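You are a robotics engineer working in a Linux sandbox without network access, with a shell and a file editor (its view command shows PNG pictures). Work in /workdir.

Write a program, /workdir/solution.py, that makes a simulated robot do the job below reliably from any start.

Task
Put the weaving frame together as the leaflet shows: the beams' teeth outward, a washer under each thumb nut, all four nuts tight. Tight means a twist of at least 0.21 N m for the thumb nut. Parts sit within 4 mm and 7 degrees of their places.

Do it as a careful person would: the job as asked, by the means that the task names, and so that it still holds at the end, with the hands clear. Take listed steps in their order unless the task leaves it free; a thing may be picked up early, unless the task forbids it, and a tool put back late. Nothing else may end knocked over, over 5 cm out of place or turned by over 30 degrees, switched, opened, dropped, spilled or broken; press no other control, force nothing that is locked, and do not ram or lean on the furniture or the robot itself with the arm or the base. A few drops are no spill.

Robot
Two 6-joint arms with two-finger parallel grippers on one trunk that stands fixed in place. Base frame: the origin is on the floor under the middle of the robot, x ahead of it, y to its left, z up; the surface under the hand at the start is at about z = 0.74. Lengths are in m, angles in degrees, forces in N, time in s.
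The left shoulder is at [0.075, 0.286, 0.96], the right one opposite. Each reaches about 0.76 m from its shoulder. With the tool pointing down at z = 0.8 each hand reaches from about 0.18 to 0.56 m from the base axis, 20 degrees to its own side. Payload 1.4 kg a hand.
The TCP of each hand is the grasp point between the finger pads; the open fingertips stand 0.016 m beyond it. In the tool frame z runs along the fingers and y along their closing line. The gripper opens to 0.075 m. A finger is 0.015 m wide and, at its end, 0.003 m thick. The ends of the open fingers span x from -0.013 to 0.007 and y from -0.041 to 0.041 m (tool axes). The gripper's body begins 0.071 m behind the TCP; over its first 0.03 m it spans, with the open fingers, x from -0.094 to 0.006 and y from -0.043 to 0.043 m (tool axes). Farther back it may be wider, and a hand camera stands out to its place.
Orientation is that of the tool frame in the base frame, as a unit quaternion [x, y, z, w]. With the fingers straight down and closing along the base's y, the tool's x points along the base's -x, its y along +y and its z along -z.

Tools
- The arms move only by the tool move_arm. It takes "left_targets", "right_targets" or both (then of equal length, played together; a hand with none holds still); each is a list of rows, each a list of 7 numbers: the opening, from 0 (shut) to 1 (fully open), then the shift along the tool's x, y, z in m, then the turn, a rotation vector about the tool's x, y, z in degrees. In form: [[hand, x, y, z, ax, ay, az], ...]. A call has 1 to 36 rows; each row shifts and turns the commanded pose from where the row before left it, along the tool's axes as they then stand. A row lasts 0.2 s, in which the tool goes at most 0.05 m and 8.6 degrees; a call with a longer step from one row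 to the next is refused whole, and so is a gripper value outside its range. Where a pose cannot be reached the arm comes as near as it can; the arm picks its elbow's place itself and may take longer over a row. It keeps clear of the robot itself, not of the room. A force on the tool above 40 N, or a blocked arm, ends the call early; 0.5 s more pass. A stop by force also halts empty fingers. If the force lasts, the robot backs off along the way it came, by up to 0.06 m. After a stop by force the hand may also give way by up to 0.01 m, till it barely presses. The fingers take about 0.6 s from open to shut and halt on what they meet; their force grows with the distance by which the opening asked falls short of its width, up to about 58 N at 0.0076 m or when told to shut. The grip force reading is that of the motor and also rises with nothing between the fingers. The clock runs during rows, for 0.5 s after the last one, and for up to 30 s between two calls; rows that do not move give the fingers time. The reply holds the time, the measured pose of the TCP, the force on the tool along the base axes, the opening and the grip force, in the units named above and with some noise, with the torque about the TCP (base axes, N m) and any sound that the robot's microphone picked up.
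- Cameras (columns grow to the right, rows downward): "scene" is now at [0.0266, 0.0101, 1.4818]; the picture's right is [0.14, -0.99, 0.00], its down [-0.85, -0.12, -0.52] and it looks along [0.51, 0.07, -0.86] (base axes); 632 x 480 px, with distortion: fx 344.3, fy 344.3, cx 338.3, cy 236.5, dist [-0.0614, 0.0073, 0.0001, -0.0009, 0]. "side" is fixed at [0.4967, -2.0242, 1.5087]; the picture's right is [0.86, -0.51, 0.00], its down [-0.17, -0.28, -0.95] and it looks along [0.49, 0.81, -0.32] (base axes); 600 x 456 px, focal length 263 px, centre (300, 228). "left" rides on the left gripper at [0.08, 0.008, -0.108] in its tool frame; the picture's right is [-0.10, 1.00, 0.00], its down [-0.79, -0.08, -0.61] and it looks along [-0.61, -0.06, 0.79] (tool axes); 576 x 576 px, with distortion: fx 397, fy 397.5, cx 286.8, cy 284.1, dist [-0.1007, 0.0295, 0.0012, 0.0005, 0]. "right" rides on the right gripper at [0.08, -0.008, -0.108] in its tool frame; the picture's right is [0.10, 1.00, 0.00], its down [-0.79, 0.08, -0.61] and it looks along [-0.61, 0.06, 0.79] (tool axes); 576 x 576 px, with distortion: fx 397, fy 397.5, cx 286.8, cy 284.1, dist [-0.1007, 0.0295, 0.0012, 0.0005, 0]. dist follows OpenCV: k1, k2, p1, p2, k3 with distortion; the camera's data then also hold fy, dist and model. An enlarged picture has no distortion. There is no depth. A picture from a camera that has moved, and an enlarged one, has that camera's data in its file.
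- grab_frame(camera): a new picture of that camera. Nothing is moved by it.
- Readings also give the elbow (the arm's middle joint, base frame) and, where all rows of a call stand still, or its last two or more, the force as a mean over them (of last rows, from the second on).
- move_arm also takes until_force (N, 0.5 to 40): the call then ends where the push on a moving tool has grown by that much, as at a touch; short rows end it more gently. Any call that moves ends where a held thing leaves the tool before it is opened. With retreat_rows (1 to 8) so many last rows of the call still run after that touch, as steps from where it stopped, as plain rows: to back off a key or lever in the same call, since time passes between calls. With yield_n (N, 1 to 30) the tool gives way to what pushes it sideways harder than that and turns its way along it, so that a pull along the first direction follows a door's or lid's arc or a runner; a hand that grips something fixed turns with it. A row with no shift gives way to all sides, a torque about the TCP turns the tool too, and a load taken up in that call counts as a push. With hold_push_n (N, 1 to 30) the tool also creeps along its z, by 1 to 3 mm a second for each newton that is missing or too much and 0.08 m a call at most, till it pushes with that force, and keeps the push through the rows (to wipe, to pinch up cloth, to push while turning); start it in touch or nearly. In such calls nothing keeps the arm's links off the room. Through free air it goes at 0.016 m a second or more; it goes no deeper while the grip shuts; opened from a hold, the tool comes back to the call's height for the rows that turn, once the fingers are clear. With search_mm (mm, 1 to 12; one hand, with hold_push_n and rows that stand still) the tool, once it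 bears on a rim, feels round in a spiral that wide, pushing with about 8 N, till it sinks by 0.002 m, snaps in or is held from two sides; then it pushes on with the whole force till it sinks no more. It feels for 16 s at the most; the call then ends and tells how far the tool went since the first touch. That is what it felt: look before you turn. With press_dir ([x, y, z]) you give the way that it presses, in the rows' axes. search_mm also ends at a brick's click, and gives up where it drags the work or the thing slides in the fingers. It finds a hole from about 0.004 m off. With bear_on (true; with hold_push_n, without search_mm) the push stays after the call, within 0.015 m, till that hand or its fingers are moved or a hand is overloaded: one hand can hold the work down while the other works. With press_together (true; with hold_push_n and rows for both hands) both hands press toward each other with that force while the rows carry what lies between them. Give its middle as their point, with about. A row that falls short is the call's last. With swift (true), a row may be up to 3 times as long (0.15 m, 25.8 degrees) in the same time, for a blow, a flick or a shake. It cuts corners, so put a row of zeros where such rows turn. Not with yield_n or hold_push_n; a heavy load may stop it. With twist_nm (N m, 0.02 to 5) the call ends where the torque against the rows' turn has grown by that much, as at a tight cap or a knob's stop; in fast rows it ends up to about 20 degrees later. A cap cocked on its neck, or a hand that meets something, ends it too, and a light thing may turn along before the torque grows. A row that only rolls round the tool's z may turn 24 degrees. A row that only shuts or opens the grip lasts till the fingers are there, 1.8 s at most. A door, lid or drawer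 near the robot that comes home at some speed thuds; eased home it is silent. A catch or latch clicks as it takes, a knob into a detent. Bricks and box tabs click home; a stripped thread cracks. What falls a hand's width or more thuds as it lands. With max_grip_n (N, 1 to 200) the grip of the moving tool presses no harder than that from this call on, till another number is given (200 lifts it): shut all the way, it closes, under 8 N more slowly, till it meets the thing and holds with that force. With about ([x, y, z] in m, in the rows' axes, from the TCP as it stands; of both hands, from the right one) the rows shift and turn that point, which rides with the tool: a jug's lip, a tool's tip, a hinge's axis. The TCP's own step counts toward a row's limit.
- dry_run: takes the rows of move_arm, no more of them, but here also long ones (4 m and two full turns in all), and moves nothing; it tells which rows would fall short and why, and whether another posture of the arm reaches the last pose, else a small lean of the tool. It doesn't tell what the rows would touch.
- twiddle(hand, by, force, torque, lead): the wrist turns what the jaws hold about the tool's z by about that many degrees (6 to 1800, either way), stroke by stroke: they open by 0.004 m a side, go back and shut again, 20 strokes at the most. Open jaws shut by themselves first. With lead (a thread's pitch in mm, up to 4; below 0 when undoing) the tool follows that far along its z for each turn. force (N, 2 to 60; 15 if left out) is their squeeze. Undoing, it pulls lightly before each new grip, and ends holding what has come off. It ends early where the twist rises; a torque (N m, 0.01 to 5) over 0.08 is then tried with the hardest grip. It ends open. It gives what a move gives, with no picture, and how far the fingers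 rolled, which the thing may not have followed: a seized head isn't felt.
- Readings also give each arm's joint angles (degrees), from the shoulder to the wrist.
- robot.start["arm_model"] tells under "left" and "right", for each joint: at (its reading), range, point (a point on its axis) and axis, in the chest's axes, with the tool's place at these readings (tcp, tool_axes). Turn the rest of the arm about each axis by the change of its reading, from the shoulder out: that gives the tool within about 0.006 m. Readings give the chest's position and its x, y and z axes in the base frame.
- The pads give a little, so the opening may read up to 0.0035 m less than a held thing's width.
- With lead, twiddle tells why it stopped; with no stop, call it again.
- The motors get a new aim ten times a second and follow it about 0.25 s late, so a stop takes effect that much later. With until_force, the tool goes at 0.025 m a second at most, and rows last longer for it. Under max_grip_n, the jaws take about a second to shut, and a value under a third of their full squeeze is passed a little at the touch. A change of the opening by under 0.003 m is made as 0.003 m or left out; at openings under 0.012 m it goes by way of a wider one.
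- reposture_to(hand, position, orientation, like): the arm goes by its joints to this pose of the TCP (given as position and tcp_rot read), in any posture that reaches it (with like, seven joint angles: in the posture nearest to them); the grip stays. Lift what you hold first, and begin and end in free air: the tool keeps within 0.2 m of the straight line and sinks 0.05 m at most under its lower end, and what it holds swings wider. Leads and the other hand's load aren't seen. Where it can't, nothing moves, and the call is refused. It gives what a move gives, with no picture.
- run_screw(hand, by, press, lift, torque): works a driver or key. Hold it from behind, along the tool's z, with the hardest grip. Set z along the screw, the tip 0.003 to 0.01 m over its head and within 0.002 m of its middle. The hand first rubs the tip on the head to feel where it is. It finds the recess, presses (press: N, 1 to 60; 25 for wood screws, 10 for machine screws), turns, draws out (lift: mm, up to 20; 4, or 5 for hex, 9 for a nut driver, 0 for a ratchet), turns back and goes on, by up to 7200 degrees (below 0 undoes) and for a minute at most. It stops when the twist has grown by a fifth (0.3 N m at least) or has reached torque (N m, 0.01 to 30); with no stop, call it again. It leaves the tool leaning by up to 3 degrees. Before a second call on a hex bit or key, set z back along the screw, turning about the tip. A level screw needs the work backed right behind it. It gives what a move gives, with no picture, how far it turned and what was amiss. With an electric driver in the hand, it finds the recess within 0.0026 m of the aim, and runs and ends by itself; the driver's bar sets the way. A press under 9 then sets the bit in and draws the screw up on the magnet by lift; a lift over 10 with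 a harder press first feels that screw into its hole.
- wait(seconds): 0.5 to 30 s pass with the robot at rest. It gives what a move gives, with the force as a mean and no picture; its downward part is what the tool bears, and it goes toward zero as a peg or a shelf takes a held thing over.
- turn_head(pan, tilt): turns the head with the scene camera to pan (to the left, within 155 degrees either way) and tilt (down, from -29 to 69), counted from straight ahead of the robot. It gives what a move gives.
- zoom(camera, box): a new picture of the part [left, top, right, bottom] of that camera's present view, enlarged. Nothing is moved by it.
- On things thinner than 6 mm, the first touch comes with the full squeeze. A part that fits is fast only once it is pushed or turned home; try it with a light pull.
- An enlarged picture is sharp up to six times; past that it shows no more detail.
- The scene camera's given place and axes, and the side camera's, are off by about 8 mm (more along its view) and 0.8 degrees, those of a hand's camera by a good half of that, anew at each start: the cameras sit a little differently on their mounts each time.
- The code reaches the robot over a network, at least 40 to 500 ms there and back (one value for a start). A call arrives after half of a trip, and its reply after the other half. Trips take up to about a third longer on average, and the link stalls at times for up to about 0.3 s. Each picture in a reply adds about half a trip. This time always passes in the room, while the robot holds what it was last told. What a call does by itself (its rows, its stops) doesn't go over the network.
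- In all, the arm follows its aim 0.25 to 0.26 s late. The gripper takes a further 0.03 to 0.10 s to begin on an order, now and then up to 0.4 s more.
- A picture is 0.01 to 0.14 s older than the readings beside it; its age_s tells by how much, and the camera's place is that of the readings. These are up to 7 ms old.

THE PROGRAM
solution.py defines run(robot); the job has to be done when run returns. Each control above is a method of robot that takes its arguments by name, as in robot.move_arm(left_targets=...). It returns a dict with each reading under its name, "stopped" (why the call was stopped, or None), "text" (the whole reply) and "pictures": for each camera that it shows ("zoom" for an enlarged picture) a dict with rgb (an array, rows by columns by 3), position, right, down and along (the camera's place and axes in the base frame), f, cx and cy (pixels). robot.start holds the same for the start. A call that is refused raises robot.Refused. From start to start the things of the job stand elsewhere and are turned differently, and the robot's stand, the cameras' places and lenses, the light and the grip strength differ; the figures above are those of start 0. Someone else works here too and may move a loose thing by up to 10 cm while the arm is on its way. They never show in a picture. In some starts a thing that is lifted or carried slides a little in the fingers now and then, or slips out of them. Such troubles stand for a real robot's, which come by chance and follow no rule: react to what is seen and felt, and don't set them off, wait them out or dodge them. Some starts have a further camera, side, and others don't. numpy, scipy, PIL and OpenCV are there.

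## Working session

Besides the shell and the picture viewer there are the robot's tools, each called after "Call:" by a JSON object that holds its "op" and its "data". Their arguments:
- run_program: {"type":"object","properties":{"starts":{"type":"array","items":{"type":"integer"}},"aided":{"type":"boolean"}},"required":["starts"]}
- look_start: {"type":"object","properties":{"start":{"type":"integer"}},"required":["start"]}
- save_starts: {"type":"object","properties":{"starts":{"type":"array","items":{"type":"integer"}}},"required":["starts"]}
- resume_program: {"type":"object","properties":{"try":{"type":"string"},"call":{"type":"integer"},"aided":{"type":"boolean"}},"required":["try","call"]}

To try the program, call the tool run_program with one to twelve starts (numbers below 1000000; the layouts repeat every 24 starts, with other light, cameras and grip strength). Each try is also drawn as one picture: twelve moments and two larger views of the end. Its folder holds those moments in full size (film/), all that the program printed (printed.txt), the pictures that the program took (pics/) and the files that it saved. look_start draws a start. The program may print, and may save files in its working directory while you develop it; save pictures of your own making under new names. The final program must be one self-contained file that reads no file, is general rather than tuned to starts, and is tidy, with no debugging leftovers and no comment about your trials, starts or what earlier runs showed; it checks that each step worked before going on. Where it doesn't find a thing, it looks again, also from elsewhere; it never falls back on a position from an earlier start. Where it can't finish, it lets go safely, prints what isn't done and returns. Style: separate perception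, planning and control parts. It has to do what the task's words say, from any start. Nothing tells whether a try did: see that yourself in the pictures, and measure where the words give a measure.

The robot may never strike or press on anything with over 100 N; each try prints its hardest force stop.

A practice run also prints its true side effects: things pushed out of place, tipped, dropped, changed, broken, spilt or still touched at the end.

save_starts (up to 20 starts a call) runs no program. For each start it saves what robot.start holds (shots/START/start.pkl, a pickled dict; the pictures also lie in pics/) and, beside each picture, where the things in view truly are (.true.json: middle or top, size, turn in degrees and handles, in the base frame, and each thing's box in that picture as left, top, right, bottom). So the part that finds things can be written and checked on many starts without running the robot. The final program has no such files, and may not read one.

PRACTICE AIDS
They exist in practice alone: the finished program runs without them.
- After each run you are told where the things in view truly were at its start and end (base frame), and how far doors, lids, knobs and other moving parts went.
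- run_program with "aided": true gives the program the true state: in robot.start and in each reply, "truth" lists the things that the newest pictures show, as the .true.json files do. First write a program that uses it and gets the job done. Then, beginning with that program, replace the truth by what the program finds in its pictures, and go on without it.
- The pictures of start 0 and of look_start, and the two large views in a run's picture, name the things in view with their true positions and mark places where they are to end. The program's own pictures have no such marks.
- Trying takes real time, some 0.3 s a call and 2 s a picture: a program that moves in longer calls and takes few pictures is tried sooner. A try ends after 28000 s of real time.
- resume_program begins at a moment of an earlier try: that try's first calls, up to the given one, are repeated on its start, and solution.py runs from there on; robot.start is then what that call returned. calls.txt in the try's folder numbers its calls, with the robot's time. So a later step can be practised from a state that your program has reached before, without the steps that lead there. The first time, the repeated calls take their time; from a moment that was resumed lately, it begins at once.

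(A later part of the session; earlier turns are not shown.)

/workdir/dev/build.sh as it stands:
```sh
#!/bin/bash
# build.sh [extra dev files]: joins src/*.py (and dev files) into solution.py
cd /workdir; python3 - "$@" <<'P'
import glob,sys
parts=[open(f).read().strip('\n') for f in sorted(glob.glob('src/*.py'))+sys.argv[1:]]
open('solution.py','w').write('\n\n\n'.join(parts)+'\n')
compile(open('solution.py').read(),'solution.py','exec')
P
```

```bash
cd /workdir; cat src/50_planning.py; 
```

```text
# ======================================================================================
# Planning: grasps, stopovers for regrasping, and paths
# ======================================================================================
SPARE = 5 * MM   # between each open finger and a part


@functools.lru_cache(maxsize=None)
def hand_points(opening_mm):
    """Points all over the hand, in the tool frame: those of the fingers' ends, and the rest."""
    def cover(solid, spacing):
        spans = zip(solid.corners.min(0), solid.corners.max(0))
        axes = [np.linspace(a, b, int((b - a) / spacing) + 2) for a, b in spans]
        grid = np.stack(np.meshgrid(*axes), -1).reshape(-1, 3)
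        return grid[np.abs(solid.distance(grid) + spacing / 2) <= spacing / 2 + 1e-6]

    solids = gripper_shape(opening_mm).solids
    ends = [(a + (b - a) * share) for solid in solids[:2] for tip, neck in [solid.corners.reshape(2, 4, 3)]
            for side in (0, 1) for across in np.linspace(0, 1, 5) for share in (0, 0.08, 0.17, 0.28, 0.42, 0.6, 0.8)
            for a, b in [[face[side] + (face[side + 2] - face[side]) * across for face in (tip, neck)]]]
    camera = [(82 + x, y, -113 + z) for x in (-15, 0, 15) for y in (-22, 0, 22) for z in (-15, 0, 15)]
    camera += [(x, 0, -108) for x in range(10, 70, 10)]
    rest = [cover(solid, 0.009) for solid in solids[2:4]] + [cover(solid, 0.018) for solid in solids[4:]]
    return np.array(ends), np.concatenate(rest + [s.corners for s in solids[2:]] + [np.array(camera) * MM])


def way_out(tool):
    """The direction in which a hand leaves a grasp: upward, between its fingers."""
    return unit(EZ - tool[:3, 1] * tool[2, 1])


class Move:
    """One carry: an arm takes a part with a grasp, to one of its places or else to a stopover."""

    def __init__(self, cost, arm, part, grasp, spin, place=None, stopover=None):
        self.cost, self.arm, self.part, self.place, self.stopover = cost, arm, part, place, stopover
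        self.grasp, self.width = part.kind.spins[spin] @ part.kind.grasps[grasp], part.kind.widths[grasp]


class Slide:
    """One straight slide of a part over the top, with the fingertips hooked behind it; `hook` is in its frame."""
    OPENING = 12 * MM

    def __init__(self, arm, part, hook, shift):
        self.arm, self.part, self.hook, self.shift = arm, part, hook, shift


def cost_of(move):
    return np.inf if move is None else move.cost


class Planner:
    """Plans for one part, among everything else on the bench."""
    REGRASP = 6.0   # the cost of a stopover

    def __init__(self, scene, arms, part, ignoring=(), adding=()):
        self.scene, self.arms, self.part, self.kind = scene, arms, part, part.kind
        self.others = [other for other in scene.loose() if other is not part and other not in ignoring]
        self.terrain = scene.terrain([part, *ignoring]).with_bodies(adding)
        self.tight, self.roomy, self.wide = (self.terrain.grown(m * MM) for m in (1.5, 4.5, 7.5))

    def costs(self, arm, tools, widths):
        """What each tool pose costs an arm: infinite if it is out of reach or the hand would hit something."""
        widths = np.broadcast_to(widths, len(tools))
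        lean = np.degrees(np.arccos(np.clip(-tools[:, 2, 2], -1, 1)))
        slant = np.degrees(np.arcsin(np.minimum(np.abs(tools[:, 2, 1]), 1)))
        costs = np.where((lean < 57) & (slant < 36), (lean / 28) ** 2 + (slant / 16) ** 2, np.inf)
        live = np.flatnonzero(np.isfinite(costs))
        above = tools[live]
        above[:, 2, 3] += 0.06
        margin = np.minimum(arm.calibration.margin(tools[live]), arm.calibration.margin(above) + 2)
        costs[live] += np.interp(margin, (2, 6, 16), (8, 2, 0), left=np.inf)
        for miss in arm.misses:
            alike = np.einsum("nij,ij->n", tools[:, :3, :3], miss[:3, :3]) > 2.98
            costs += 2.0 * (alike & (np.linalg.norm(tools[:, :3, 3] - miss[:3, 3], axis=1) < 0.06))
        for width in np.unique(widths):
            live = np.flatnonzero(np.isfinite(costs) & (widths == width))
            ends, rest = hand_points(round((width + 2 * SPARE) / MM))
            ends = placed(tools[live], np.r_[ends, hand_points(round(width / MM))[0]])
            fits = self.tight.clearance(ends) > 0.3 * MM
            costs[live] += np.where(fits, 1.5 * (self.roomy.clearance(ends) < 0.3 * MM), np.inf)
            live = live[fits]
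            room = self.wide.clearance(placed(tools[live], rest))
            sight = placed(tools[live], np.linspace((0.015, 0, -0.008), arm.mount[:3, 3], 24))
            costs[live] += np.where(room > 3 * MM, np.maximum(1 - room / 0.012, 0), np.inf)
            costs[live] += 2.0 * (self.terrain.clearance(sight) < 0)
        return costs

    def options(self, poses):
        """For the part at each pose: the cost of each grasp for each arm (pose, arm, grasp), and its best spin."""
        kind = self.kind
        tools = np.array(poses)[:, None, None] @ kind.spins[:, None] @ kind.grasps
        widths = np.broadcast_to(kind.widths, tools.shape[:3]).ravel()
        costs = np.stack([self.costs(arm, tools.reshape(-1, 4, 4), widths).reshape(tools.shape[:3])
                          for arm in self.arms], 1)
        return costs.min(2) + kind.costs, costs.argmin(2)

    def taking(self):
        """The cost of the best grasp of the part where it lies."""
        return self.options([self.part.pose])[0].min()

    def covered(self):
        """Whether something lies over the part."""
        inner = self.terrain.grown(-Terrain.CELL)
        return any((inner.heights[tuple(cells.T)] > top + 2 * MM).sum() > 3
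                   for cells, _, top in Terrain.columns(self.kind.shape, self.part.pose)
                   if len(cells) and top.max() > self.part.middle[2])

    def stopovers(self, near, count=9):
        """Poses in which the part can lie free on the board, near a point, and a cost for each."""
        heights = self.terrain.heights - BOARD_TOP
        free, inland = (cv2.distanceTransform(region.astype(np.uint8), cv2.DIST_L2, 3) * Terrain.CELL
                        for region in (heights < MM, np.abs(heights) < 0.3 * MM))
        cells = np.argwhere((inland > 0.02) & (free > 0.026))[::23]
        spots = cells * Terrain.CELL + Terrain.CORNER
        penalty = 2 * np.maximum(1 - np.minimum(free, inland + 0.015)[tuple(cells.T)] / 0.05, 0)
        penalty += 3 * np.linalg.norm(spots - near, axis=1)
        chosen = []
        for i in np.argsort(penalty):
            if len(chosen) < count and all(np.linalg.norm(spots[i] - spots[j]) > 0.05 for j in chosen):
                chosen.append(i)
        poses, costs = [], []
        for rest in self.kind.rests[:3]:
            for yaw in self.kind.headings(rest, 30):
                pose = self.scene.board.pose @ turn(EZ, yaw) @ rest
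                pose = shifted(pose, np.r_[(0.4, 0) - apply(pose, self.kind.shape.centre)[:2], 0])
                under = Terrain.underside(self.kind.shape, pose)[::3]
                for i in chosen:
                    shift = np.r_[spots[i] - (0.4, 0), 0]
                    on_board = self.terrain.height(under + shift) > BOARD_TOP - MM
                    if self.wide.height(under + shift).max() < BOARD_TOP + MM and on_board.mean() > 0.9:
                        poses.append(shifted(pose, shift))
                        costs.append(penalty[i] + 1.0 * (rest is not self.kind.rests[0]))
        return poses, np.array(costs)

    def place_free(self, place):
        """Whether no loose part lies in the way of a place."""
        goal = self.scene.place_pose(self.kind, place)
        return Terrain().with_bodies(self.others).clearance(Terrain.underside(self.kind.shape, goal)) > 0

    def to_place(self, places):
        """The first move of the cheapest way to one of these places, or None."""
        places = [place for place in places if self.place_free(place)]
        if not places or self.covered():
            return None
        (start,), (spins,) = self.options([self.part.pose])
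        raised = at(z=self.kind.drop / 3 / MM)
        goals = self.options([self.scene.place_pose(self.kind, place) @ raised for place in places])[0]

        def move(totals, **where):
            index, arm, grasp = np.unravel_index(totals.argmin(), totals.shape)
            where = {name: choices[index] for name, choices in where.items()}
            return Move(totals.min(), self.arms[arm], self.part, grasp, spins[arm, grasp], **where)

        best = move(start + goals, place=places)
        if best.cost > self.REGRASP + 1 and np.isfinite(start).any():
            poses, extra = self.stopovers((self.scene.base.middle[0] - 0.08, 0.0))
            if poses:
                stops = self.options(poses)[0].astype(np.float32)
                onward = (stops + goals.min(0)).min((1, 2)) + extra + self.REGRASP
                second = (stops + onward[:, None, None]).min(0)
                onward = np.minimum(onward, (stops + second).min((1, 2)) + extra + self.REGRASP)
                best = min(best, move(start + stops + onward[:, None, None], stopover=poses), key=lambda m: m.cost)
        return best if np.isfinite(best.cost) else None

    def aside(self, spots):
        """The cheapest move that takes the part away from some spots and from the frame, or None."""
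        poses, extra = self.stopovers(self.part.middle[:2] - (0.12, 0), 16)
        if self.covered() or not poses:
            return None
        middles = placed(np.array(poses), self.kind.shape.centre[None])[:, 0]
        distances = np.linalg.norm(middles[:, None] - np.r_[spots, [self.part.middle]], axis=2).min(1)
        outside = (np.abs(apply(inverse(self.scene.base.pose), middles)[:, :2]) - (0.088, 0.13)).max(1)
        extra = extra + np.where(distances > 0.05, 0.3 / distances, np.inf) + 50 * np.maximum(0.07 - outside, 0)
        (start,), (spins,) = self.options([self.part.pose])
        totals = start + self.options(poses)[0] + extra[:, None, None]
        index, arm, grasp = np.unravel_index(totals.argmin(), totals.shape)
        move = Move(totals.min(), self.arms[arm], self.part, grasp, spins[arm, grasp], stopover=poses[index])
        return move if np.isfinite(move.cost) else None

    def sliding(self):
        """The first leg of a slide toward where the part can be taken, or None.

        A part swivels before the fingertips, so it may pass where it seems a little too wide.
        """
        part, cell = self.part, 0.01
        shifts = level_grid(np.eye(4), 20 * cell, 20 * cell, cell)
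        swept = Terrain.underside(self.kind.shape, part.pose)[::5] + shifts[:, :, None]
        drops = self.terrain.grown(-6 * MM).clearance(swept)
        effort = 0.25 + 1.0 * (self.terrain.clearance(swept) < -2 * MM) + 0.3 * (self.wide.clearance(swept) < -2 * MM)
        effort[(drops < -3 * MM) | (shifts[..., 0] + part.middle[0] < self.scene.board.pose[0, 3] - 0.13)] = np.inf
        taking, tried = np.full(effort.shape, np.inf), np.isfinite(effort) & (np.indices(effort.shape) % 2 == 0).all(0)
        ends = [shifted(part.pose, shift - EZ * max(drop, 0)) for shift, drop in zip(shifts[tried], drops[tried])]
        taking[tried] = 2 * self.options(ends)[0].min((1, 2)) if ends else np.inf
        if not part.level and not np.isfinite(taking).any():   # it may tip over on the way to any free spot
            taking[effort < 0.3] = 0
        left = taking
        for _ in range(50):
            left = np.minimum(taking, minimum_filter(left, 3) + effort)
        legs = []
        for end in np.argwhere(np.isfinite(left)):
            length = np.linalg.norm(end - 20)
            if 1.5 < length < 13:
                passed = np.round(np.linspace((20, 20), end, 2 * int(length))[2:]).astype(int)
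                legs.append((left[tuple(end)] + 0.7 * length * effort[tuple(passed.T)].mean(), shifts[tuple(end)]))
        best = (np.inf, None)
        for total, shift in sorted(legs, key=lambda leg: leg[0])[:0 if self.covered() else 120:3]:
            if total < best[0] - 3:
                tools, widths = self.hooks(unit(shift)), Slide.OPENING - 2 * SPARE
                for arm in self.arms:
                    costs = total + 3 * np.abs(tools[:, :3, 1] @ unit(shift)) + np.max(
                        [self.costs(arm, frame(shift * share) @ tools, widths) for share in (0, 0.33, 0.67, 1)], 0)
                    if costs.min() < best[0]:
                        best = (costs.min(), Slide(arm, part, inverse(part.pose) @ tools[costs.argmin()], shift))
        return best[1]

    def hooks(self, direction):
        """Tool poses with the fingertips just behind the part, for a slide in some direction."""
        part, ends = self.part, hand_points(round(Slide.OPENING / MM))[0]
        tools = np.concatenate([spin @ turn(EX, slant) @ touches(LEANS[2:])
                                for spin in about(EZ, 15) for slant in (-24, -12, 0, 12, 24)])
        height = 0.75 * part.middle[2] + 0.25 * apply(part.pose, self.kind.shape.corners)[:, 2].max()
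        tools[:, :3, 3] += np.r_[part.middle[:2], height] - EZ * placed(tools, ends)[..., 2].min(1)[:, None]
        outline, touching = Terrain().with_bodies([part]).grown(3 * MM), np.arange(len(tools))
        while len(touching := touching[outline.clearance(placed(tools[touching], ends)) < -0.1 * MM]):
            tools[touching, :3, 3] -= direction * 1.5 * MM
        return tools

    def setting_down(self, arm, goals, width):
        """For the part as it sits in a hand: the cheapest of the poses that look like one of the goals, or None."""
        poses = (np.array(goals)[:, None] @ self.kind.spins).reshape(-1, 4, 4)
        tools = poses @ inverse(arm.load.local)
        tools[:, 2, 3] += 1.5 * MM + self.kind.drop
        costs = self.costs(arm, tools, width)
        return poses[costs.argmin()] if np.isfinite(costs.min()) else None


def distances_from(scene, spots):
    """How near each loose part lies to the nearest of some points."""
    return {part: part.kind.shape.distance(apply(inverse(part.pose), spots)).min() for part in scene.loose()}


def next_move(scene, arms, kind):
    """The next carry toward filling a kind's places, if need be one that clears the way; None if there is none.

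    Far places come first: a hand leans over the near ones to reach them.
    """
    places = scene.vacant(kind)
    places = [place for place in places if kind.places[place][0, 3] > max(kind.places[p][0, 3] for p in places) - MM]

    def cheapest(parts, ignoring=()):
        moves = [Planner(scene, arms, part, ignoring).to_place(places) for part in parts]
        return min(filter(None, moves), key=cost_of, default=None)

    best = cheapest(scene.loose(kind))
    ideal = cheapest(scene.loose(kind), scene.loose()) if cost_of(best) > Planner.REGRASP else best
    if cost_of(ideal) + Planner.REGRASP >= cost_of(best):
        return best
    spots = np.array([ideal.part.middle] + [scene.place_pose(kind, place)[:3, 3] for place in places])
    distances = distances_from(scene, spots)
    near = [other for other in sorted(distances, key=distances.get) if distances[other] < 0.16]
    gains = {other: cost_of(cheapest([ideal.part], [other])) for other in near if other is not ideal.part}
    for other in sorted(gains, key=lambda other: round(min(gains[other], 99))):
        worthwhile = best is None or gains[other] + Planner.REGRASP < best.cost
        if worthwhile and (move := Planner(scene, arms, other).aside(spots)):
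            return move
    return best


def fetching(scene, arms, kind):
    """A slide for a part that no hand can take where it lies: one of a kind, or one in the way of that; or None."""
    spots = [part.middle for part in scene.loose(kind)] + [scene.place_pose(kind, i)[:3, 3] for i in scene.vacant(kind)]
    distances = distances_from(scene, np.array(spots))
    for part in sorted(distances, key=distances.get):
        planner = Planner(scene, arms, part)
        if distances[part] < 0.1 and planner.taking() == np.inf and (slide := planner.sliding()):
            return slide
    return None


def uncovering(scene, arms, kind):
    """A move for a loose part that leans on something, which may be a missing part of some kind; or None."""
    homes = np.array([scene.board.pose @ holder for holder in kind.holders or BASE.holders])[:, :3, 3]
    for part in sorted(scene.loose(), key=lambda part: np.linalg.norm(homes - part.middle, axis=1).min()):
        planner = Planner(scene, arms, part)
        if not part.level and (move := planner.aside(part.middle[None]) or planner.sliding()):
            return move
    return None


def making_room(scene, arms):
    """A move for a loose block or nut that lies where the beams and nuts are going to shut it in, or None."""
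    coming = [Body(kind, scene.place_pose(kind, place)) for kind in (BEAM, NUT) for place in scene.vacant(kind)]
    spots = np.array([body.middle for body in coming])
    for part in scene.loose(BLOCK) + scene.loose(NUT):
        if np.linalg.norm(spots - part.middle, axis=1).min() < 0.085:
            now, later = Planner(scene, arms, part), Planner(scene, arms, part, adding=coming)
            if later.taking() > min(now.taking() + 3, 99) and (move := now.aside(spots) or now.sliding()):
                return move
    return None


def room_between(arm, tools, partner_tools):
    """For each of an arm's tool poses, how far it stays from the other arm in all the poses of that one."""
    spheres = np.array([(0, 0, 0, 28), (-18, 0, -30, 38), (-45, 0, -82, 66), (40, 0, -108, 28), (82, 0, -113, 33),
                        (-44, 0, -150, 52)]) * MM

    def centres(arm, tools):
        joints = arm.linkage.solve(tools)[1]
        forearm = [joints[:, 2] + (joints[:, 3] - joints[:, 2]) * share for share in (0, 0.33, 0.67, 1)]
        return np.concatenate([placed(tools, spheres[:, :3]), np.stack(forearm + [joints[:, 4]], 1)], 1)

    radii = np.r_[spheres[:, 3], [0.055] * 5]
    own, others = centres(arm, tools), centres(arm.partner, partner_tools)
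    apart = np.linalg.norm(own[:, None, :, None] - others[:, None], axis=-1)
    return (apart - radii - radii[:, None]).min((1, 2, 3))


class Turning:
    """How a nut is run down: one arm turns it in strokes, while the other one presses on the base."""
    SPOTS = ([(x, y, 36) for x in (-45, 0, 45) for y in (-110, 110)]       # to press on: the beams
             + [(x, y, 20) for x in (-75, 75) for y in (-65, 0, 70)])      # and the base's rails
    SPANS = {120: 0, 90: 0.5, 60: 1.5, 30: 5}   # degrees of a stroke, and the cost of its slowness

    def __init__(self, scene, arms, nut):
        planner, stud = Planner(scene, arms, nut), scene.place_pose(NUT, nut.place)
        headings = np.array(about(EZ, 15))
        grasps = headings @ NUT.grasps[:len(LEANS), None]
        holds = np.concatenate([at(*spot) @ spin @ touches((0, 15, 30, 42))
                                for spot in self.SPOTS for spin in headings[::2]])
        levers = np.linalg.norm(holds[:, :2, 3] - NUT.places[nut.place][:2, 3], axis=1)
        self.cost = np.inf
        for arm in arms:
            tools, presses = stud @ grasps, scene.base.pose @ at(z=3) @ holds
            costs = planner.costs(arm, tools.reshape(-1, 4, 4), NUT.widths[0]).reshape(tools.shape[:2])
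            holding = planner.costs(arm.partner, presses, 0.0) + (0.15 / levers) ** 2
            usable = np.flatnonzero(np.isfinite(holding) & (levers > 0.07))
            for cost, span, lean, covered in self.strokes(costs)[:12 if len(usable) else 0]:
                room = room_between(arm.partner, presses[usable], tools[lean, covered])
                totals = cost + holding[usable] + np.where(room > 0.02, np.maximum(0.07 - room, 0) / 0.015, np.inf)
                if totals.min() < self.cost:
                    self.cost, self.arm, self.span = totals.min(), arm, span
                    self.grasp, self.hold = grasps[lean, covered[0]], holds[usable[totals.argmin()]]

    def strokes(self, costs):
        """From the costs of grasps (lean, heading): all strokes as (cost, span, lean, headings), cheapest first."""
        count, strokes = costs.shape[1], []
        for span, slowness in self.SPANS.items():
            covered = (np.arange(count)[:, None] - np.arange(span * count // 360 + 1)) % count
            worst = costs[:, covered].max(2) + slowness
            strokes += [(worst[lean, i], span, lean, covered[i]) for lean, i in np.argwhere(np.isfinite(worst))]
        return sorted(strokes, key=lambda stroke: stroke[0])


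def path(arm, goal, terrain):
    """True tool poses that lead an arm to a goal, as low as the terrain allows; None if there is no way."""
    linkage, start = arm.linkage, arm.pose
    points = np.concatenate(hand_points(round(arm.grip / MM)))
    if arm.load is not None:
        points = np.r_[points, apply(inverse(start), Terrain.underside(arm.load.kind.shape, arm.load.pose)[::7])]
    first, last = linkage.angles(start), linkage.angles(goal)
    drawn_in = [np.r_[angles[0], 10, 100, 68, 0, angles[5]] for angles in (first, (first + last) / 2, last)]
    for widened, vias in itertools.product(map(terrain.grown, (0.012, 0.006)), ([], drawn_in[1:2], drawn_in[::2])):
        poses = [start]
        for a, b in itertools.pairwise([first, *vias, last]):
            steps = int(np.abs(b - a).max() / 3.5) + 1
            poses += [linkage.pose(a + (b - a) * (i + 1) / steps) for i in range(steps)]
        poses = np.array(poses)
        lift = np.maximum(0.012 - widened.clearance(placed(poses, points)), 0)
        reach = np.arange(len(poses))
        poses[:, 2, 3] += np.array([lift[np.abs(reach - i) <= 3].max() for i in reach])
        room, margin = room_between(arm, poses, arm.partner.pose[None]), arm.calibration.margin(poses)
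        if lift.max() < 0.13 and margin.min() > min(0, margin[0] - 1) and room.min() > min(0.01, room[0] - 0.005):
            return [poses[0], *poses, poses[-1], goal]
    return None
```

```bash
cd /workdir; cat src/60_control.py src/65_handling.py; 
```

```text
# ======================================================================================
# Control: the arms
# ======================================================================================
FULL_OPENING = 0.075


class Arm:
    """One arm. Its poses are true ones; the calibration turns them into what the robot is told."""

    def __init__(self, robot, side):
        self.robot, self.side, start = robot, side, robot.start
        self.linkage = Linkage(start["arm_model"][side], np.array(start["chest position"], float))
        self.calibration = Calibration(self.linkage)
        self.grip = FULL_OPENING   # the opening that is asked for
        self.load = self.view = self.partner = None
        self.misses = []           # poses at which something has gone wrong
        self.note(start)
        self.aim = self.reading    # the reading that the present command gives on average
        self.lens = Picture(start["pictures"][side])
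        self.mount = inverse(self.reading) @ self.lens.read_pose

    def note(self, reply):
        position, quaternion = reply[f"{self.side}_position"], reply[f"{self.side}_tcp_rot"]
        self.reading = frame(position, Rotation.from_quat(quaternion).as_matrix())
        self.opening, self.stopped = reply[f"{self.side}_opening"], reply["stopped"]
        self.twist = reply[f"{self.side}_wrist_torque"][2]
        self.calibration.follow(self.reading)
        self.bend = np.zeros(6)   # by which a touch is seen to hold the tool off its calibrated pose

    @property
    def pose(self):
        return nudged(self.calibration.estimate()[0], self.bend)

    @property
    def shape(self):
        return gripper_shape(round(self.opening / MM * 2) / 2)

    def rows(self, poses, step, degrees):
        """Moves the aim on through true poses; returns the rows for that, none longer than the step and turn."""
        rows = []
        for reading in self.calibration.readings_for(poses):
            distance, angle = gap(self.aim, reading)
            count = int(max(distance / step, angle / degrees)) + 1
            for a, b in itertools.pairwise(between(self.aim, reading, i / count) for i in range(count + 1)):
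                change = inverse(a) @ b
                turning = np.degrees(rot_vector(change[:3, :3]))
                rows.append([self.grip / FULL_OPENING, *change[:3, 3].tolist(), *turning.tolist()])
            self.aim = reading
        return rows

    def grip_row(self, opening):
        self.grip = min(opening, FULL_OPENING)
        return [self.grip / FULL_OPENING, 0, 0, 0, 0, 0, 0]

    def play(self, rows, trust, **options):
        """The joints come to rest a little off at random, so only a share of a miss is trusted to recur."""
        for first in range(0, len(rows), 36):
            reply = self.robot.move_arm(**{f"{self.side}_targets": rows[first:first + 36]}, **options)
            self.note(reply)
            if self.stopped:   # which sets the commands of both arms to where they are
                self.partner.note(reply)
                self.aim, self.partner.aim = self.reading, self.partner.reading
                return
        self.aim = between(self.aim, self.reading, trust)

    def follow(self, poses, step=0.03, degrees=7.5, trust=0.55, **options):
        self.play(self.rows(poses, step, degrees), trust, **options)

    def glide(self, goal, within=None, step=0.012, **options):
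        """Moves straight to a pose; with `within`, it then corrects itself until the readings are that near."""
        self.follow([goal], step, **options)
        for _ in range(0 if within is None or self.stopped else 6):
            distance, angle = gap(self.pose, goal)
            if distance < within and angle < 0.6:
                break
            self.follow([goal], trust=0.35)

    def press(self, goal, step=0.002, **options):
        """Moves toward a pose that a touch may keep it from."""
        self.follow([goal], step, trust=0, **options)

    def travel(self, goal, terrain):
        poses = path(self, goal, terrain)
        if poses is None:
            raise Setback(f"the {self.side} hand has no free way")
        self.follow(poses, trust=0.8)
        if self.stopped or gap(self.pose, goal)[0] > 0.015:
            raise Setback(f"the {self.side} hand did not get there ({self.stopped})")

    def set_grip(self, opening, force=None):
        if force is None:
            self.play([self.grip_row(opening)], 0)
        else:
            self.play([self.grip_row(opening)] * 2, 0, max_grip_n=force)
# ======================================================================================
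# Control: taking, setting down and seating parts
# ======================================================================================
class Hands:
    """Carries out moves, checking each stage by eye."""
    GRIP = 45       # N
    SINK = 2 * MM   # by which the fingertips feel for what a washer lies on, so as to get its whole edge

    def __init__(self, scene, arms, eyes):
        self.scene, self.arms, self.eyes = scene, arms, eyes

    def park(self, arm):
        """Swings an arm out to its side, clear of the other arm and of the scene camera's view."""
        side = 1 if arm.side == "left" else -1
        goal = frame((0.12, 0.51 * side, 1.0), turn(EZ, 60 * side)[:3, :3] @ DOWN)
        if gap(arm.pose, goal)[0] > 0.04:
            arm.travel(goal, self.scene.terrain())

    def bring(self, arm, goal):
        """Takes one arm to a pose, with the other one out of its way."""
        self.park(arm.partner)
        arm.travel(goal, self.scene.terrain())

    def calibrate(self, arm):
        """Finds where an arm's camera sits and how the arm errs, from a few views of the board."""
        side = 1 if arm.side == "left" else -1
        views = ((-70, 200, 130, 0, 0), (-60, 110, 110, 25, -30), (-20, 250, 115, 15, 35), (-90, 170, 100, -10, -50),
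                 (-30, 160, 105, 30, 0))   # x, y, z (mm, board frame), lean and yaw (degrees)
        arm.calibration = Calibration(arm.linkage)
        arm.calibration.follow(arm.reading)
        arm.grip = FULL_OPENING
        for attempt in range(3):
            shots = []
            for x, y, z, lean, yaw in views:
                spot = apply(self.scene.board.pose, np.array([x - 15 * attempt, y * side, z]) * MM)
                bearing = heading(spot - arm.linkage.swivel)
                lean += 25 * (np.linalg.norm((spot - arm.linkage.swivel)[:2]) > 0.42 and lean < 15)
                axes = turn(EZ, bearing) @ turn(EY, -lean) @ turn(EZ, yaw * side - bearing / 2)
                self.bring(arm, frame(spot, axes[:3, :3] @ DOWN))
                shots.append((arm.reading, Picture(self.eyes.picture(arm.side))))
            mount = finger_mount([picture for _, picture in shots], arm.mount)
            if mount is not None:
                arm.mount = mount
                for reading, picture in shots:
                    arm.calibration.follow(reading)
                    self.eyes.go_over(arm, picture)
                return
        raise Setback(f"the {arm.side} hand's fingertips do not show")

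    def carry(self, move):
        if isinstance(move, Slide):
            self.slide(move)
        elif self.take(move):
            if move.place is None:
                self.set_down(move.arm, [move.stopover], move.width)
            else:
                self.seat(move.arm, move.place, move.width)

    def come_over(self, arm, part, local, rise):
        """Brings a hand over a part and looks; returns whether that lies as it was planned for."""
        planned = part.pose
        self.bring(arm, shifted(planned @ local, rise))
        mark = self.eyes.look(arm, part)
        if mark < (LIKELY if part.level else SURE):
            if not self.eyes.find_again(arm, part) and mark < STILL_THERE:
                self.scene.doubt(part)
                raise Setback(f"a {part.kind.name} is not where it was")
            part.local = part.kind.nearest(part.pose, planned, flats=part.kind is NUT)
        distance, angle = gap(planned @ local, part.pose @ local)
        return distance < 5 * MM and angle < 6 and not self.scene.seat(part)

    def slide(self, move):
        arm, part = move.arm, move.part
        arm.grip = Slide.OPENING
        if not self.come_over(arm, part, move.hook, EZ * 0.035):
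            return
        behind = part.pose @ move.hook
        arm.glide(shifted(behind, EZ * 0.012), 1.5 * MM)
        arm.glide(behind, step=0.004)
        arm.press(shifted(behind, move.shift + unit(move.shift) * 4 * MM), 0.005, until_force=18)
        part.put(shifted(part.pose, (arm.pose - behind)[:3, 3] * [1, 1, 0]))
        arm.follow([shifted(arm.pose, EZ * rise - unit(move.shift) * 4 * MM) for rise in (3 * MM, 0.04)], 0.008)
        self.eyes.look(arm)
        if not self.eyes.find_again(arm, part):
            raise Setback(f"the {part.kind.name} has not come along")

    def take(self, move):
        """Takes up a part; returns False if it turns out to lie so that the move has to be planned anew."""
        arm, part = move.arm, move.part
        planned = part.pose @ move.grasp
        out = way_out(planned)
        top = apply(part.pose, part.kind.shape.corners)[:, 2].max()
        ends = apply(planned, hand_points(round(move.width / MM))[0])
        rise = max(top - ends[:, 2].min(), 0) + 4 * MM
        sink = self.SINK * (part.kind is WASHER and ends[:, 2].min() > part.middle[2] - self.SINK)
        arm.grip = min(move.width + 2 * SPARE, FULL_OPENING)
        if not self.come_over(arm, part, move.grasp, out * (rise + 0.025)):
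            return False
        arm.glide(shifted(part.pose @ move.grasp, out * rise), 2 * MM)
        if self.eyes.look(arm, part) < (FAINT if part.kind is BAR else STILL_THERE):
            raise Setback(f"the {part.kind.name} has gone from under the hand")
        for _ in range(4):
            arm.glide(shifted(part.pose @ move.grasp, EZ * sink), 0.9 * MM + sink / 4, 0.006)
            if sink:
                arm.press(shifted(part.pose @ move.grasp, -EZ * sink))
            self.eyes.look(arm, part, pressing=sink > 0)
            if gap(arm.pose, shifted(part.pose @ move.grasp, -EZ * sink * 0.7))[0] < 1.8 * MM:
                break
        before = inverse(arm.pose) @ part.pose
        arm.set_grip(0, self.GRIP)
        if not -4.5 * MM < arm.opening - move.width < 2.5 * MM:
            raise Setback(f"the fingers did not close on the {part.kind.name} as they should")
        squared = turned_about(before, np.zeros(3), aligning((before @ move.grasp)[:3, 1], EY))
        part.carrier, part.local = arm, shifted(squared, -EY * (squared @ move.grasp)[1, 3])
        part.spread, part.place, arm.load = spread_of(0.5 if part.level else 1.5, 1.5 if part.level else 4), None, part
        arm.glide(shifted(arm.pose, out * (part.kind.entries[0] + 8 * MM)), step=0.008)
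        self.check_load(arm, glance=True)
        return True

    def check_load(self, arm, pressing=False, glance=False):
        """Looks at the part in a hand and at what is under it.

        A washer hardly shows against a shadow, or tipped on its stud: there the fingers' opening has to vouch for it.
        """
        part = arm.load
        least = 0 if part.kind is WASHER and (pressing or glance) else FAINT
        if arm.opening < 0.6 * part.kind.widths.min() or self.eyes.look(arm, part, pressing) < least:
            raise Setback(f"the {part.kind.name} is not in the fingers as it was")

    def hover(self, arm, goals, width, entry=0.0):
        """Brings a held part over the best of some goals, anew if it has slid; returns the pose that it is to take."""
        part = arm.load
        for _ in range(3):
            planned, goal = part.local, Planner(self.scene, self.arms, part).setting_down(arm, goals, width)
            if goal is None:
                break
            self.bring(arm, shifted(goal, EZ * (entry + 0.02)) @ inverse(planned))
            self.check_load(arm)
            distance, angle = gap(planned, part.local)
            if distance < 5 * MM and angle < 10:
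                return goal
        raise Setback(f"the {part.kind.name} cannot be set down as it is held")

    def touching_down(self, arm, goal):
        """The tool pose that brings a held part to a goal, or as near above it as the fingertips allow."""
        tool = goal @ inverse(arm.load.local)
        room = self.scene.terrain().clearance(apply(tool, hand_points(round(arm.opening / MM))[0]))
        return shifted(tool, EZ * np.clip(-room, 0, arm.load.kind.drop))

    def set_down(self, arm, stopovers, width):
        part = arm.load
        goal = self.hover(arm, stopovers, width)
        arm.glide(shifted(self.touching_down(arm, goal), EZ * 4 * MM))
        self.check_load(arm)
        arm.press(shifted(self.touching_down(arm, goal), -EZ * 0.5 * MM))
        self.let_go(arm, width)
        part.put(goal)
        part.level, part.spread = True, lying_spread(1.5, 3)
        self.withdraw(arm, part)

    def let_go(self, arm, width):
        arm.load.set_loose()
        arm.load = None
        arm.set_grip(width + 2 * SPARE)

    def withdraw(self, arm, part):
        """Lifts the open fingers off a part; returns the part's mark as it is seen then."""
        top = apply(part.pose, part.kind.shape.corners)[:, 2].max()
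        rise = max(top - apply(arm.pose, hand_points(round(arm.opening / MM))[0])[:, 2].min(), 0) + 0.012
        arm.glide(shifted(arm.pose, way_out(arm.pose) * rise), step=0.01)
        return self.eyes.look(arm, part)

    def enter(self, arm, local, entry):
        """Lowers a held part past the height at which it can catch on something; `local` is its place on the base.

        If it stops on the rim, it is led round in widening circles under light pressure until it drops in.
        """
        base, part = self.scene.base, arm.load

        def tool_at(height, aside=0.0):
            return shifted(base.pose @ local, EZ * height + aside) @ inverse(part.local)

        for _ in range(3):
            for _ in range(4):
                arm.glide(tool_at(entry + 3 * MM), step=0.006)
                self.check_load(arm)
                sideways, _, angle = offset_from(part.kind, part.pose, base.pose @ local)
                if sideways < 0.9 * MM and angle < 1.5:
                    break
            aim, rim = np.zeros(3), entry
            for radius in (0, 3 * MM, 4.5 * MM, 6 * MM):
                circle = [tool_at(rim - 3.5 * MM, aim + turn(EZ, angle)[:3, 0] * radius) for angle in range(0, 480, 40)]
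                arm.follow(circle * (radius > 0) + [tool_at(entry - 5.5 * MM, aim)], max(radius * 0.7, MM), trust=0)
                self.check_load(arm, pressing=True)
                heights = offset_from(part.kind, part.pose, base.pose @ local)[1]
                if heights.max() < entry - 2.8 * MM:
                    return
                aim = np.clip(aim - 0.7 * (part.pose - base.pose @ local)[:3, 3] * [1, 1, 0], -4 * MM, 4 * MM)
                rim = np.clip(heights.mean(), entry, entry + 4 * MM)
        raise Setback(f"the {part.kind.name} does not go on")

    def seat(self, arm, place, width):
        """Lowers a held part onto its studs or into its socket."""
        scene, part = self.scene, arm.load
        kind = part.kind
        local = inverse(scene.base.pose) @ self.hover(arm, [scene.place_pose(kind, place)], width, kind.entries[0])
        for entry in kind.entries:
            self.enter(arm, local, entry)
        local = shifted(local, EZ * kind.thread)
        arm.press(self.touching_down(arm, scene.base.pose @ local), 0.003)
        self.check_load(arm, pressing=True)
        self.let_go(arm, width)
        part.put(scene.base.pose @ local)
        part.level, part.spread = False, spread_of(1.2, math.degrees(1.2 * MM / kind.shape.radius))
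        if self.withdraw(arm, part) < (FAINT if kind is BAR else STILL_THERE) or not scene.seat(part):
            raise Setback(f"the {kind.name} does not sit in its place")

    def put_away(self, arm):
        """Sets a hand's load down on a free spot, without counting on how it sits in the fingers."""
        part = arm.load
        arm.glide(shifted(arm.pose, EZ * 0.04), step=0.006)
        planner = Planner(self.scene, self.arms, part)
        spots = planner.stopovers(part.middle[:2])[0]
        goal = planner.setting_down(arm, spots, arm.opening) if spots else None
        if goal is not None:
            with contextlib.suppress(Setback):
                self.bring(arm, shifted(goal, EZ * 0.025) @ inverse(part.local))
        lowest = np.r_[Terrain.underside(part.kind.shape, part.pose), apply(arm.pose, hand_points(0)[0])]
        arm.press(shifted(arm.pose, -EZ * (planner.terrain.clearance(lowest) - MM)), 0.003)

    def clear(self):
        """Empties both hands, lifts them off whatever they touch, and parks them."""
        for arm in self.arms:
            if arm.load is not None:
                if arm.opening > 0.6 * arm.load.kind.widths.min():
                    self.put_away(arm)
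                self.let_go(arm, arm.opening)
            elif 3 * MM < arm.opening > arm.grip:
                arm.set_grip(arm.opening + 2 * SPARE)
            if arm.pose[2, 3] < BOARD_TOP + 0.08:
                arm.glide(shifted(arm.pose, way_out(arm.pose) * 0.045), step=0.008)
        for arm in sorted(self.arms, key=lambda arm: -arm.linkage.angles(arm.pose)[0] * np.sign(arm.linkage.swivel[1])):
            self.park(arm)

    def search(self, kind):
        """Looks over the bench with the hands' cameras, until no part of a kind is missing."""
        scene = self.scene
        for y, x in itertools.product((-380, -230, -80, 80, 230, 380, -500, 500), (70, -70)):
            spot = apply(scene.board.pose, np.array([x, y, 0]) * MM)
            arm = min(self.arms, key=lambda arm: np.linalg.norm(spot - arm.linkage.swivel))
            out = (spot - arm.linkage.swivel) * [1, 1, 0]
            axes = turn(EZ, heading(out)) @ turn(EY, -np.interp(np.linalg.norm(out), (0.35, 0.65), (-10, 25)))
            spot = arm.linkage.swivel + unit(out) * min(np.linalg.norm(out) - 0.06, 0.5)
            with contextlib.suppress(Setback):
                self.bring(arm, frame(np.r_[spot[:2], BOARD_TOP + 0.13], axes[:3, :3] @ DOWN))
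                self.eyes.look(arm)
                self.eyes.find_parts(self.eyes.finder(arm), kinds=[kind])
            if not scene.missing(kind):
                return
        if not scene.loose(kind):
            raise Setback(f"a {kind.name} is nowhere to be seen")
```

```bash
cd /workdir; cat src/67_screwing.py src/70_job.py; 
```

```text
# ======================================================================================
# Control: screwing the nuts down
# ======================================================================================
class Screwing:
    """Runs one nut down its stud and tightens it, with the other hand holding the base."""
    TWIST = 0.36       # N m, on top of what is read while the nut runs freely
    STIFFNESS = 0.025  # N m per degree, once it is seated
    PITCH = 1 * MM
    MOST_TURNS = 14
    LEANING = 8 * MM   # how far the holding hand aims below the base's top
    OPEN, SHUT = NUT.widths[0] + 9 * MM, NUT.widths[0] - 5 * MM

    def __init__(self, hands, nut):
        self.hands, self.scene, self.eyes, self.nut = hands, hands.scene, hands.eyes, nut
        self.plan = Turning(self.scene, hands.arms, nut)
        if not np.isfinite(self.plan.cost):
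            raise Setback("a nut cannot be reached for turning")
        self.arm, self.helper = self.plan.arm, self.plan.arm.partner
        self.height = nut.local[2, 3] - NUT.places[nut.place][2, 3]
        self.turned = 0.0

    def run(self):
        self.hold_base()
        self.approach()
        self.run_down()
        self.tighten()
        self.arm.glide(self.tool_at(self.angle(), 0.012))
        self.measure()
        self.arm.glide(shifted(self.arm.pose, EZ * 0.02))
        self.helper.glide(shifted(self.helper.pose, EZ * 0.04))
        if self.height > 2.5 * MM:
            raise Setback("a nut has stuck above its washer")
        self.nut.tight = True

    def tool_at(self, angle, lift=0.0):
        """The turning hand's pose at an angle of its stroke."""
        stud = self.scene.place_pose(NUT, self.nut.place)
        return shifted(stud @ turn(EZ, -angle) @ self.plan.grasp, EZ * (self.height + lift))

    def arc(self, start, end, degrees, lift=0.0):
        """The rows for a part of the stroke."""
        angles = np.linspace(start, end, int(abs(end - start) / degrees) + 2)[1:]
        return self.arm.rows([self.tool_at(angle, lift) for angle in angles], 0.03, degrees * 1.05)

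    def angle(self):
        """How far along its stroke the turning hand is."""
        middle = self.plan.span / 2
        return middle + wrapped(heading(self.tool_at(middle)[:3, 1]) - heading(self.arm.pose[:3, 1]))

    def holding_pose(self, height):
        return shifted(self.scene.base.pose @ self.plan.hold, EZ * height)

    def hold_base(self):
        self.helper.grip = 0.0
        self.hands.bring(self.helper, self.holding_pose(0.035))
        self.eyes.look(self.helper, self.scene.base)
        self.helper.glide(self.holding_pose(5 * MM), 2 * MM)
        self.helper.press(self.holding_pose(-self.LEANING), 0.003)

    def approach(self):
        self.arm.grip = self.OPEN
        self.arm.travel(self.tool_at(0, 0.03), self.scene.terrain())
        if not self.measure():
            self.nut.set_loose()
            raise Setback("the nut does not show on its stud")
        self.arm.glide(self.tool_at(0, 0.012), 2 * MM)
        self.arm.glide(self.tool_at(0), 1.5 * MM, 0.006)
        self.measure()

    def measure(self):
        """Looks how high the nut stands on its stud; returns whether it shows."""
        nut = self.nut
        nut.spread = spread_of((0.3, 0.3, 1), (0.5, 0.5, 6))
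        if self.eyes.look(self.arm, nut) < STILL_THERE:
            return False
        seen = inverse(NUT.places[nut.place]) @ nut.local
        sight = apply(inverse(nut.pose), (self.arm.pose @ self.arm.mount)[:3, 3]) @ seen[:3, :3].T
        self.height = seen[2, 3] - sight[2] * (seen[:2, 3] @ sight[:2]) / (sight[:2] @ sight[:2])
        nut.local = NUT.places[nut.place] @ at(z=self.height / MM, yaw=heading(seen[:3, 0]))
        return True

    def count(self, degrees):
        """Takes note of a turn of the nut, after which its flats lie along the fingers."""
        self.turned += max(degrees, 30)
        if self.turned > self.MOST_TURNS * 360:
            raise Setback("a nut does not come tight")
        self.height = max(self.height - degrees / 360 * self.PITCH, 0)
        flats = heading(self.plan.grasp[:3, 1]) - heading(NUT.grasps[0][:3, 1]) - self.angle()
        self.nut.local = NUT.places[self.nut.place] @ at(z=self.height / MM, yaw=flats)

    def go_back(self):
        """Brings the open fingers to the start of a stroke."""
        arm = self.arm
        if arm.stopped:
            self.helper.press(self.holding_pose(-self.LEANING), 0.004)
        if arm.grip < self.OPEN or self.angle() > 5:
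            arm.play([arm.grip_row(self.OPEN)] + self.arc(self.angle(), 0, 24.1), 0.55, swift=True)
        if gap(arm.pose, self.tool_at(0))[0] > 2 * MM:
            arm.glide(self.tool_at(0), 2 * MM)

    def run_down(self):
        """Quick strokes, until the nut is about half a turn from its seat."""
        arm, span = self.arm, self.plan.span
        while (strokes := int(min((self.height / self.PITCH - 0.3) * 360, 600) // span)) > 0:
            self.go_back()
            rows = []
            for _ in range(strokes):
                rows += [arm.grip_row(self.SHUT)] + self.arc(0, span, 24.1, -0.7 * MM)
                rows += [arm.grip_row(self.OPEN)] + self.arc(span, 0, 24.1)
            arm.play(rows, 0.55, swift=True, twist_nm=self.TWIST)
            if arm.stopped:
                arm.grip = self.SHUT
                return
            self.count(strokes * span)
            self.measure()

    def tighten(self):
        """Turns the nut on in steps and feels the twist after each, until that is high enough."""
        arm, span, twists = self.arm, self.plan.span, []
        missing, nearly = self.TWIST, 0
        while missing > 0 and nearly < 5:   # a weak grip slips over the nut's corners just short of the full twist
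            self.go_back()
            arm.set_grip(0, 200)
            if not -4.5 * MM < arm.opening - NUT.widths[0] < 2.5 * MM:
                raise Setback("the fingers did not close on the nut")
            angle = 0.0
            while angle < span and missing > 0 and not arm.stopped:
                ahead = min(angle + np.clip(missing / self.STIFFNESS, 3, 15), span)
                arm.play(self.arc(angle, ahead, 8.1, -0.7 * MM), 0)
                twists.append(arm.twist)
                missing = self.TWIST + np.clip(np.median(twists[:7]), 0.03, 0.2) - arm.twist
                angle, nearly = ahead, nearly + (missing < 0.08)
            self.count(angle)
        arm.set_grip(self.OPEN)
# ======================================================================================
# The job
# ======================================================================================
class Job:
    """Works through the leaflet's steps; after a setback it starts again from what it then sees."""
    MOST_SETBACKS = 16
    MOST_STALLS = 6    # setbacks in a row with nothing done between them
    MOST_MOVES = 12    # for one place

    def __init__(self, robot):
        self.robot, self.scene = robot, Scene()
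        self.arms = [Arm(robot, side) for side in ("left", "right")]
        self.arms[0].partner, self.arms[1].partner = self.arms[::-1]
        self.eyes = Eyes(robot, self.scene)
        self.hands = Hands(self.scene, self.arms, self.eyes)
        self.calibrated = False
        self.troubles = (Setback, robot.Refused, ValueError, IndexError, cv2.error)

    def to_do(self):
        """What is left, in the leaflet's order: a kind for each vacant place, and each nut that is not tight."""
        left = []
        for kind in STEPS:
            left += [kind] * len(self.scene.vacant(kind))
            left += [nut for nut in self.scene.seated(NUT) if kind is NUT and not nut.tight]
        return left

    def look_over(self):
        """Takes the hands out of the way and finds everything afresh."""
        self.hands.clear()
        if self.scene.board is None:
            self.eyes.find_board()
            self.calibrated = False
        self.eyes.survey()
        for arm in () if self.calibrated else self.arms:
            self.hands.calibrate(arm)
        self.calibrated = True

    def fill(self, kind):
        """Fills one of a kind's places."""
        scene, arms, vacant = self.scene, self.arms, self.scene.vacant(kind)
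        for _ in range(self.MOST_MOVES):
            if not scene.loose(kind):
                self.seek(kind)
            elif move := (kind is BEAM and making_room(scene, arms) or next_move(scene, arms, kind)
                          or fetching(scene, arms, kind)):
                self.hands.carry(move)
            else:
                for part in scene.loose(kind):
                    scene.doubt(part)
                raise Setback(f"no {kind.name} can be taken to its place")
            if scene.vacant(kind) != vacant:
                return
        raise Setback(f"no {kind.name} gets to its place")

    def seek(self, kind):
        """Looks for a missing part: under those that lean on something, or else from other sides."""
        if move := uncovering(self.scene, self.arms, kind):
            self.hands.carry(move)
            self.look_over()
        else:
            self.hands.search(kind)

    def work(self):
        """Goes on until a look over the finished frame shows nothing left to do."""
        stalls = 0
        for _ in range(self.MOST_SETBACKS):
            try:
                self.look_over()
                if not self.to_do():
                    return
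                while self.to_do():
                    step = self.to_do()[0]
                    if isinstance(step, Kind):
                        self.fill(step)
                    else:
                        Screwing(self.hands, step).run()
                    stalls = 0
            except self.troubles as setback:
                print(f"Looking again: {setback}.")
                for arm in self.arms:
                    arm.misses.append(arm.pose)
                stalls += 1
                self.calibrated &= stalls != 3
                if stalls == self.MOST_STALLS:
                    return

    def report(self):
        left = [f"a {step.name} is not in its place" if isinstance(step, Kind) else "a nut is not tight"
                for step in self.to_do()]
        print("Not done: " + "; ".join(left) + "." if left else "The weaving frame is put together.")


def run(robot):
    job = Job(robot)
    try:
        job.work()
    finally:
        with contextlib.suppress(*job.troubles):
            job.hands.clear()
        job.report()
```

```bash
cd /workdir; export OMP_NUM_THREADS=1; cat dev/t17.py; cat dev/all14 dev/all15 dev/all7; dev/build.sh dev/debug.py; timeout 500 python3 dev/t17.py 036_start17 81 94
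```

```text
# t17.py RUN FROM TO: candidates for washers in the hand pictures of a search
exec(open('/workdir/dev/replay.py').read())
S=Finder.search; C=[]
def search(self,*a): r=S(self,*a); C.extend(r); return r
Finder.search=search
run=sys.argv[1]
for n in range(int(sys.argv[2]),int(sys.argv[3])+1):
    e,arm,pic,focus,pr=at_look(run,n)[:5]; e.scene.doubted=[]; C.clear()
    if focus is not None: continue
    try: e.go_over(arm,pic,focus,pr)
    except Setback: continue
    e.scene.parts=[p for p in e.scene.parts if p.kind is not WASHER or p.place is not None]; t=time.time()
    e.find_parts(e.finder(arm),kinds=[WASHER])
    _print(n,'%.0fs'%(time.time()-t),[np.round(p.middle*1000).astype(int).tolist() for p in e.scene.loose(WASHER)],*[f"{m:.2f}{'~'*(not b.level)}{np.round(b.middle*1000).astype(int)}" for m,b in sorted(C,key=lambda x:-x[0])[:3] if m>.45])
#!/bin/bash
cd /workdir; export OMP_NUM_THREADS=1 OPENBLAS_NUM_THREADS=1; (python3 dev/t14.py -0 "$@" > /tmp/p1 2>&1 & python3 dev/t14.py -1 "$@" > /tmp/p2 2>&1; wait); cat /tmp/p1 /tmp/p2 | sort | cut -c1-200
#!/bin/bash
cd /workdir; export OMP_NUM_THREADS=1 OPENBLAS_NUM_THREADS=1; (python3 dev/t15.py -0 "$@" > /tmp/p1 2>&1 & python3 dev/t15.py -1 "$@" > /tmp/p2 2>&1; wait); cat /tmp/p1 /tmp/p2 | sort | sed -E 's/(be|wa|nu|ba)[LR][0-9]+>[0-9]\([0-5]\) //g; s/T[lr][0-9]+ //g; s/be[LR][0-9]+>s\([0-9]+\) //g; s/sim .*cpu//' | cut -c1-330
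#!/bin/bash
cd /workdir; export OMP_NUM_THREADS=1 OPENBLAS_NUM_THREADS=1; (python3 dev/t7.py 0 1 3 4 6 7 > /tmp/o1 2>&1 &  python3 dev/t7.py 8 10 26 29 33 35 > /tmp/o2 2>&1; wait); cat /tmp/o1 /tmp/o2 | sed -E 's/(be|wa|nu)[LR][0-9]+>[0-9]\([0-3]\) //g'
81 2s []
82 1s []
83 2s [] 0.47~[547 -72 759]
84 1s []
85 1s []
86 1s []
87 1s [] 0.53~[692 -23 748]
88 1s []
89 1s []
90 1s []
91 1s []
92 1s []
93 1s []
94 1s [[574, -142, 760]] 0.96~[ 574 -142  760] 0.65~[ 574 -142  760]
```

```bash
cd /workdir; export OMP_NUM_THREADS=1; (timeout 500 python3 dev/t17.py 036_start17 95 113 > /tmp/a1 2>&1 &  timeout 500 python3 dev/t17.py 036_start16 92 113 > /tmp/a2 2>&1; wait); cat /tmp/a1; echo; cat /tmp/a2; cat dev/L; dev/L 036_start17 | tail -30
```

```text
96 1s [] 0.52~[547 -71 759]
97 1s []
98 3s []
99 1s []
100 1s [[547, -73, 759]] 0.81~[547 -73 759]
101 1s []
102 1s []
103 1s []
104 1s []
105 1s []
106 1s []
107 1s []
108 1s []
109 1s []
110 1s []
111 1s []
113 1s [[699, -27, 747]] 0.63~[699 -27 747]

92 1s []
93 1s []
94 1s []
95 2s []
96 2s []
97 1s []
98 2s [[714, -189, 748]] 0.63~[ 714 -189  748]
99 1s [] 0.55~[ 709 -151  748]
100 1s []
101 1s [[701, 12, 748]] 0.62~[701  12 748] 0.46~[708  16 748]
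102 1s []
103 1s []
104 1s [] 0.60~[701  28 748] 0.55~[707  40 748]
105 1s []
106 2s [] 0.50~[ 552 -232  759] 0.46~[ 550 -231  761]
107 1s []
108 2s [[715, -190, 748]] 0.77~[ 715 -190  748]
109 1s []
110 1s []
111 2s [[705, 74, 747]] 0.66~[705  74 747]
112 1s []
113 1s [] 0.51~[698  58 747]
#!/bin/bash
# L RUN [grep-pattern]: a run's log, squeezed. Default pattern: the main events
for d in /workdir/runs/$1*; do echo "== $(basename $d)"; grep -E "${2:-MOVE|SLIDE|slid|SETBACK|PRINT|STOP|SOUND|SURVEY|FOUND|SCREW|REFUSED|Error}" $d/log.txt | sed 's/  */ /g; s/\[ /[/g; s/ \]/]/g; s/np.float64//g; s/array//g' | cut -c1-${W:-170}; done
== 036_start17
[15] SURVEY 25s base [518.4 182.6] beam [506 382 767]; beam [505 452 767]; comb [622 -176 789]; block [401 -124 772]; block~ [574 -64 767]; bar [498 569 760]; nut [398 -1
[36] MOVE left beam from [505.9 382.4 767.] cost 1.0 lean 20 w 0.0357 to 0 t=104
[73] MOVE left beam from [505.1 452.7 767.] cost 13.0 lean 10 w 0.0357 to (([388.4, 116.6, 749.]), -89, 0) t=218
[94] MOVE left beam from [383.8 117.2 757.] cost 5.8 lean 0 w 0.0357 to 1 t=258
[122] MOVE left washer from [545.8 -17.3 758.8] cost 3.1 lean 35 w 0.022 to 0 t=322
[150] MOVE right washer from [547.6 -181.9 758.8] cost 11.6 lean 45 w 0.022 to 1 t=424
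[181] MOVE right washer from [546.8 -126.7 758.9] cost 1.1 lean 20 w 0.022 to 3 t=515
[240] SLIDE right washer [573.9 -142.2 759.8] by [0. -50. 0.] lean 16
[242] False FOUND AGAIN 0/0 False 1s
[242] SETBACK Looking again: a washer is not where it was. come_over<slide<carry<fill<work sim 405 real 649
[257] SURVEY 10s base [518.1 182.6] comb [622 -176 789]; block [401 -124 772]; block~ [574 -64 767]; bar [498 570 760]; nut [488 -87 756]; nut [398 -18 756]; nut [659 -11
[292] SLIDE right nut [658.5 -119.5 756.] by [0. -30. 0.] lean 37
[301] True FOUND AGAIN 3/0 True 0s
[301] slid to [659.2 -146.7 756.] True
[301] SLIDE right nut [659.2 -146.7 756.] by [10. -20. 0.] lean 47
[308] False FOUND AGAIN 0/0 True 2s
[308] SETBACK Looking again: the nut has not come along. slide<carry<fill<work sim 567 real 814
[321] SURVEY 10s base [518. 182.6] comb [622 -176 789]; block [401 -124 772]; block~ [574 -64 767]; bar [498 569 760]; nut [488 -87 756]; nut [398 -18 756]; nut~ [384 -24
[334] SLIDE right washer [466.7 -34.3 759.7] by [-40. -120. 0.] lean 10
[338] False FOUND AGAIN 0/0 False 1s
[338] SETBACK Looking again: a washer is not where it was. come_over<slide<carry<fill<work sim 645 real 885
[351] SURVEY 10s base [518. 182.5] comb [622 -176 789]; block [401 -124 772]; block~ [574 -64 767]; bar [498 569 760]; nut [488 -87 756]; nut [398 -18 756]; nut [663 -163
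[408] SETBACK Looking again: no washer can be taken to its place. fill<work sim 816 real 1048
[419] SURVEY 9s base [518. 182.5] comb [622 -176 789]; block [401 -124 772]; block~ [574 -64 767]; bar [498 569 760]; nut [488 -87 756]; nut [398 -18 756]; nut [663 -163 
[454] SETBACK Looking again: no washer can be taken to its place. fill<work sim 929 real 1158
[465] SURVEY 10s base [518. 182.6] comb [622 -176 789]; block [401 -124 772]; block~ [574 -64 767]; bar [498 569 760]; nut [488 -87 756]; nut [398 -18 756]; nut [663 -163
[471] SETBACK Looking again: no washer can be taken to its place. fill<work sim 963 real 1210
[473] PRINT Not done: a washer is not in its place; a nut is not in its place; a nut is not in its place; a nut is not in its place; a nut is not in its place; a block is
```

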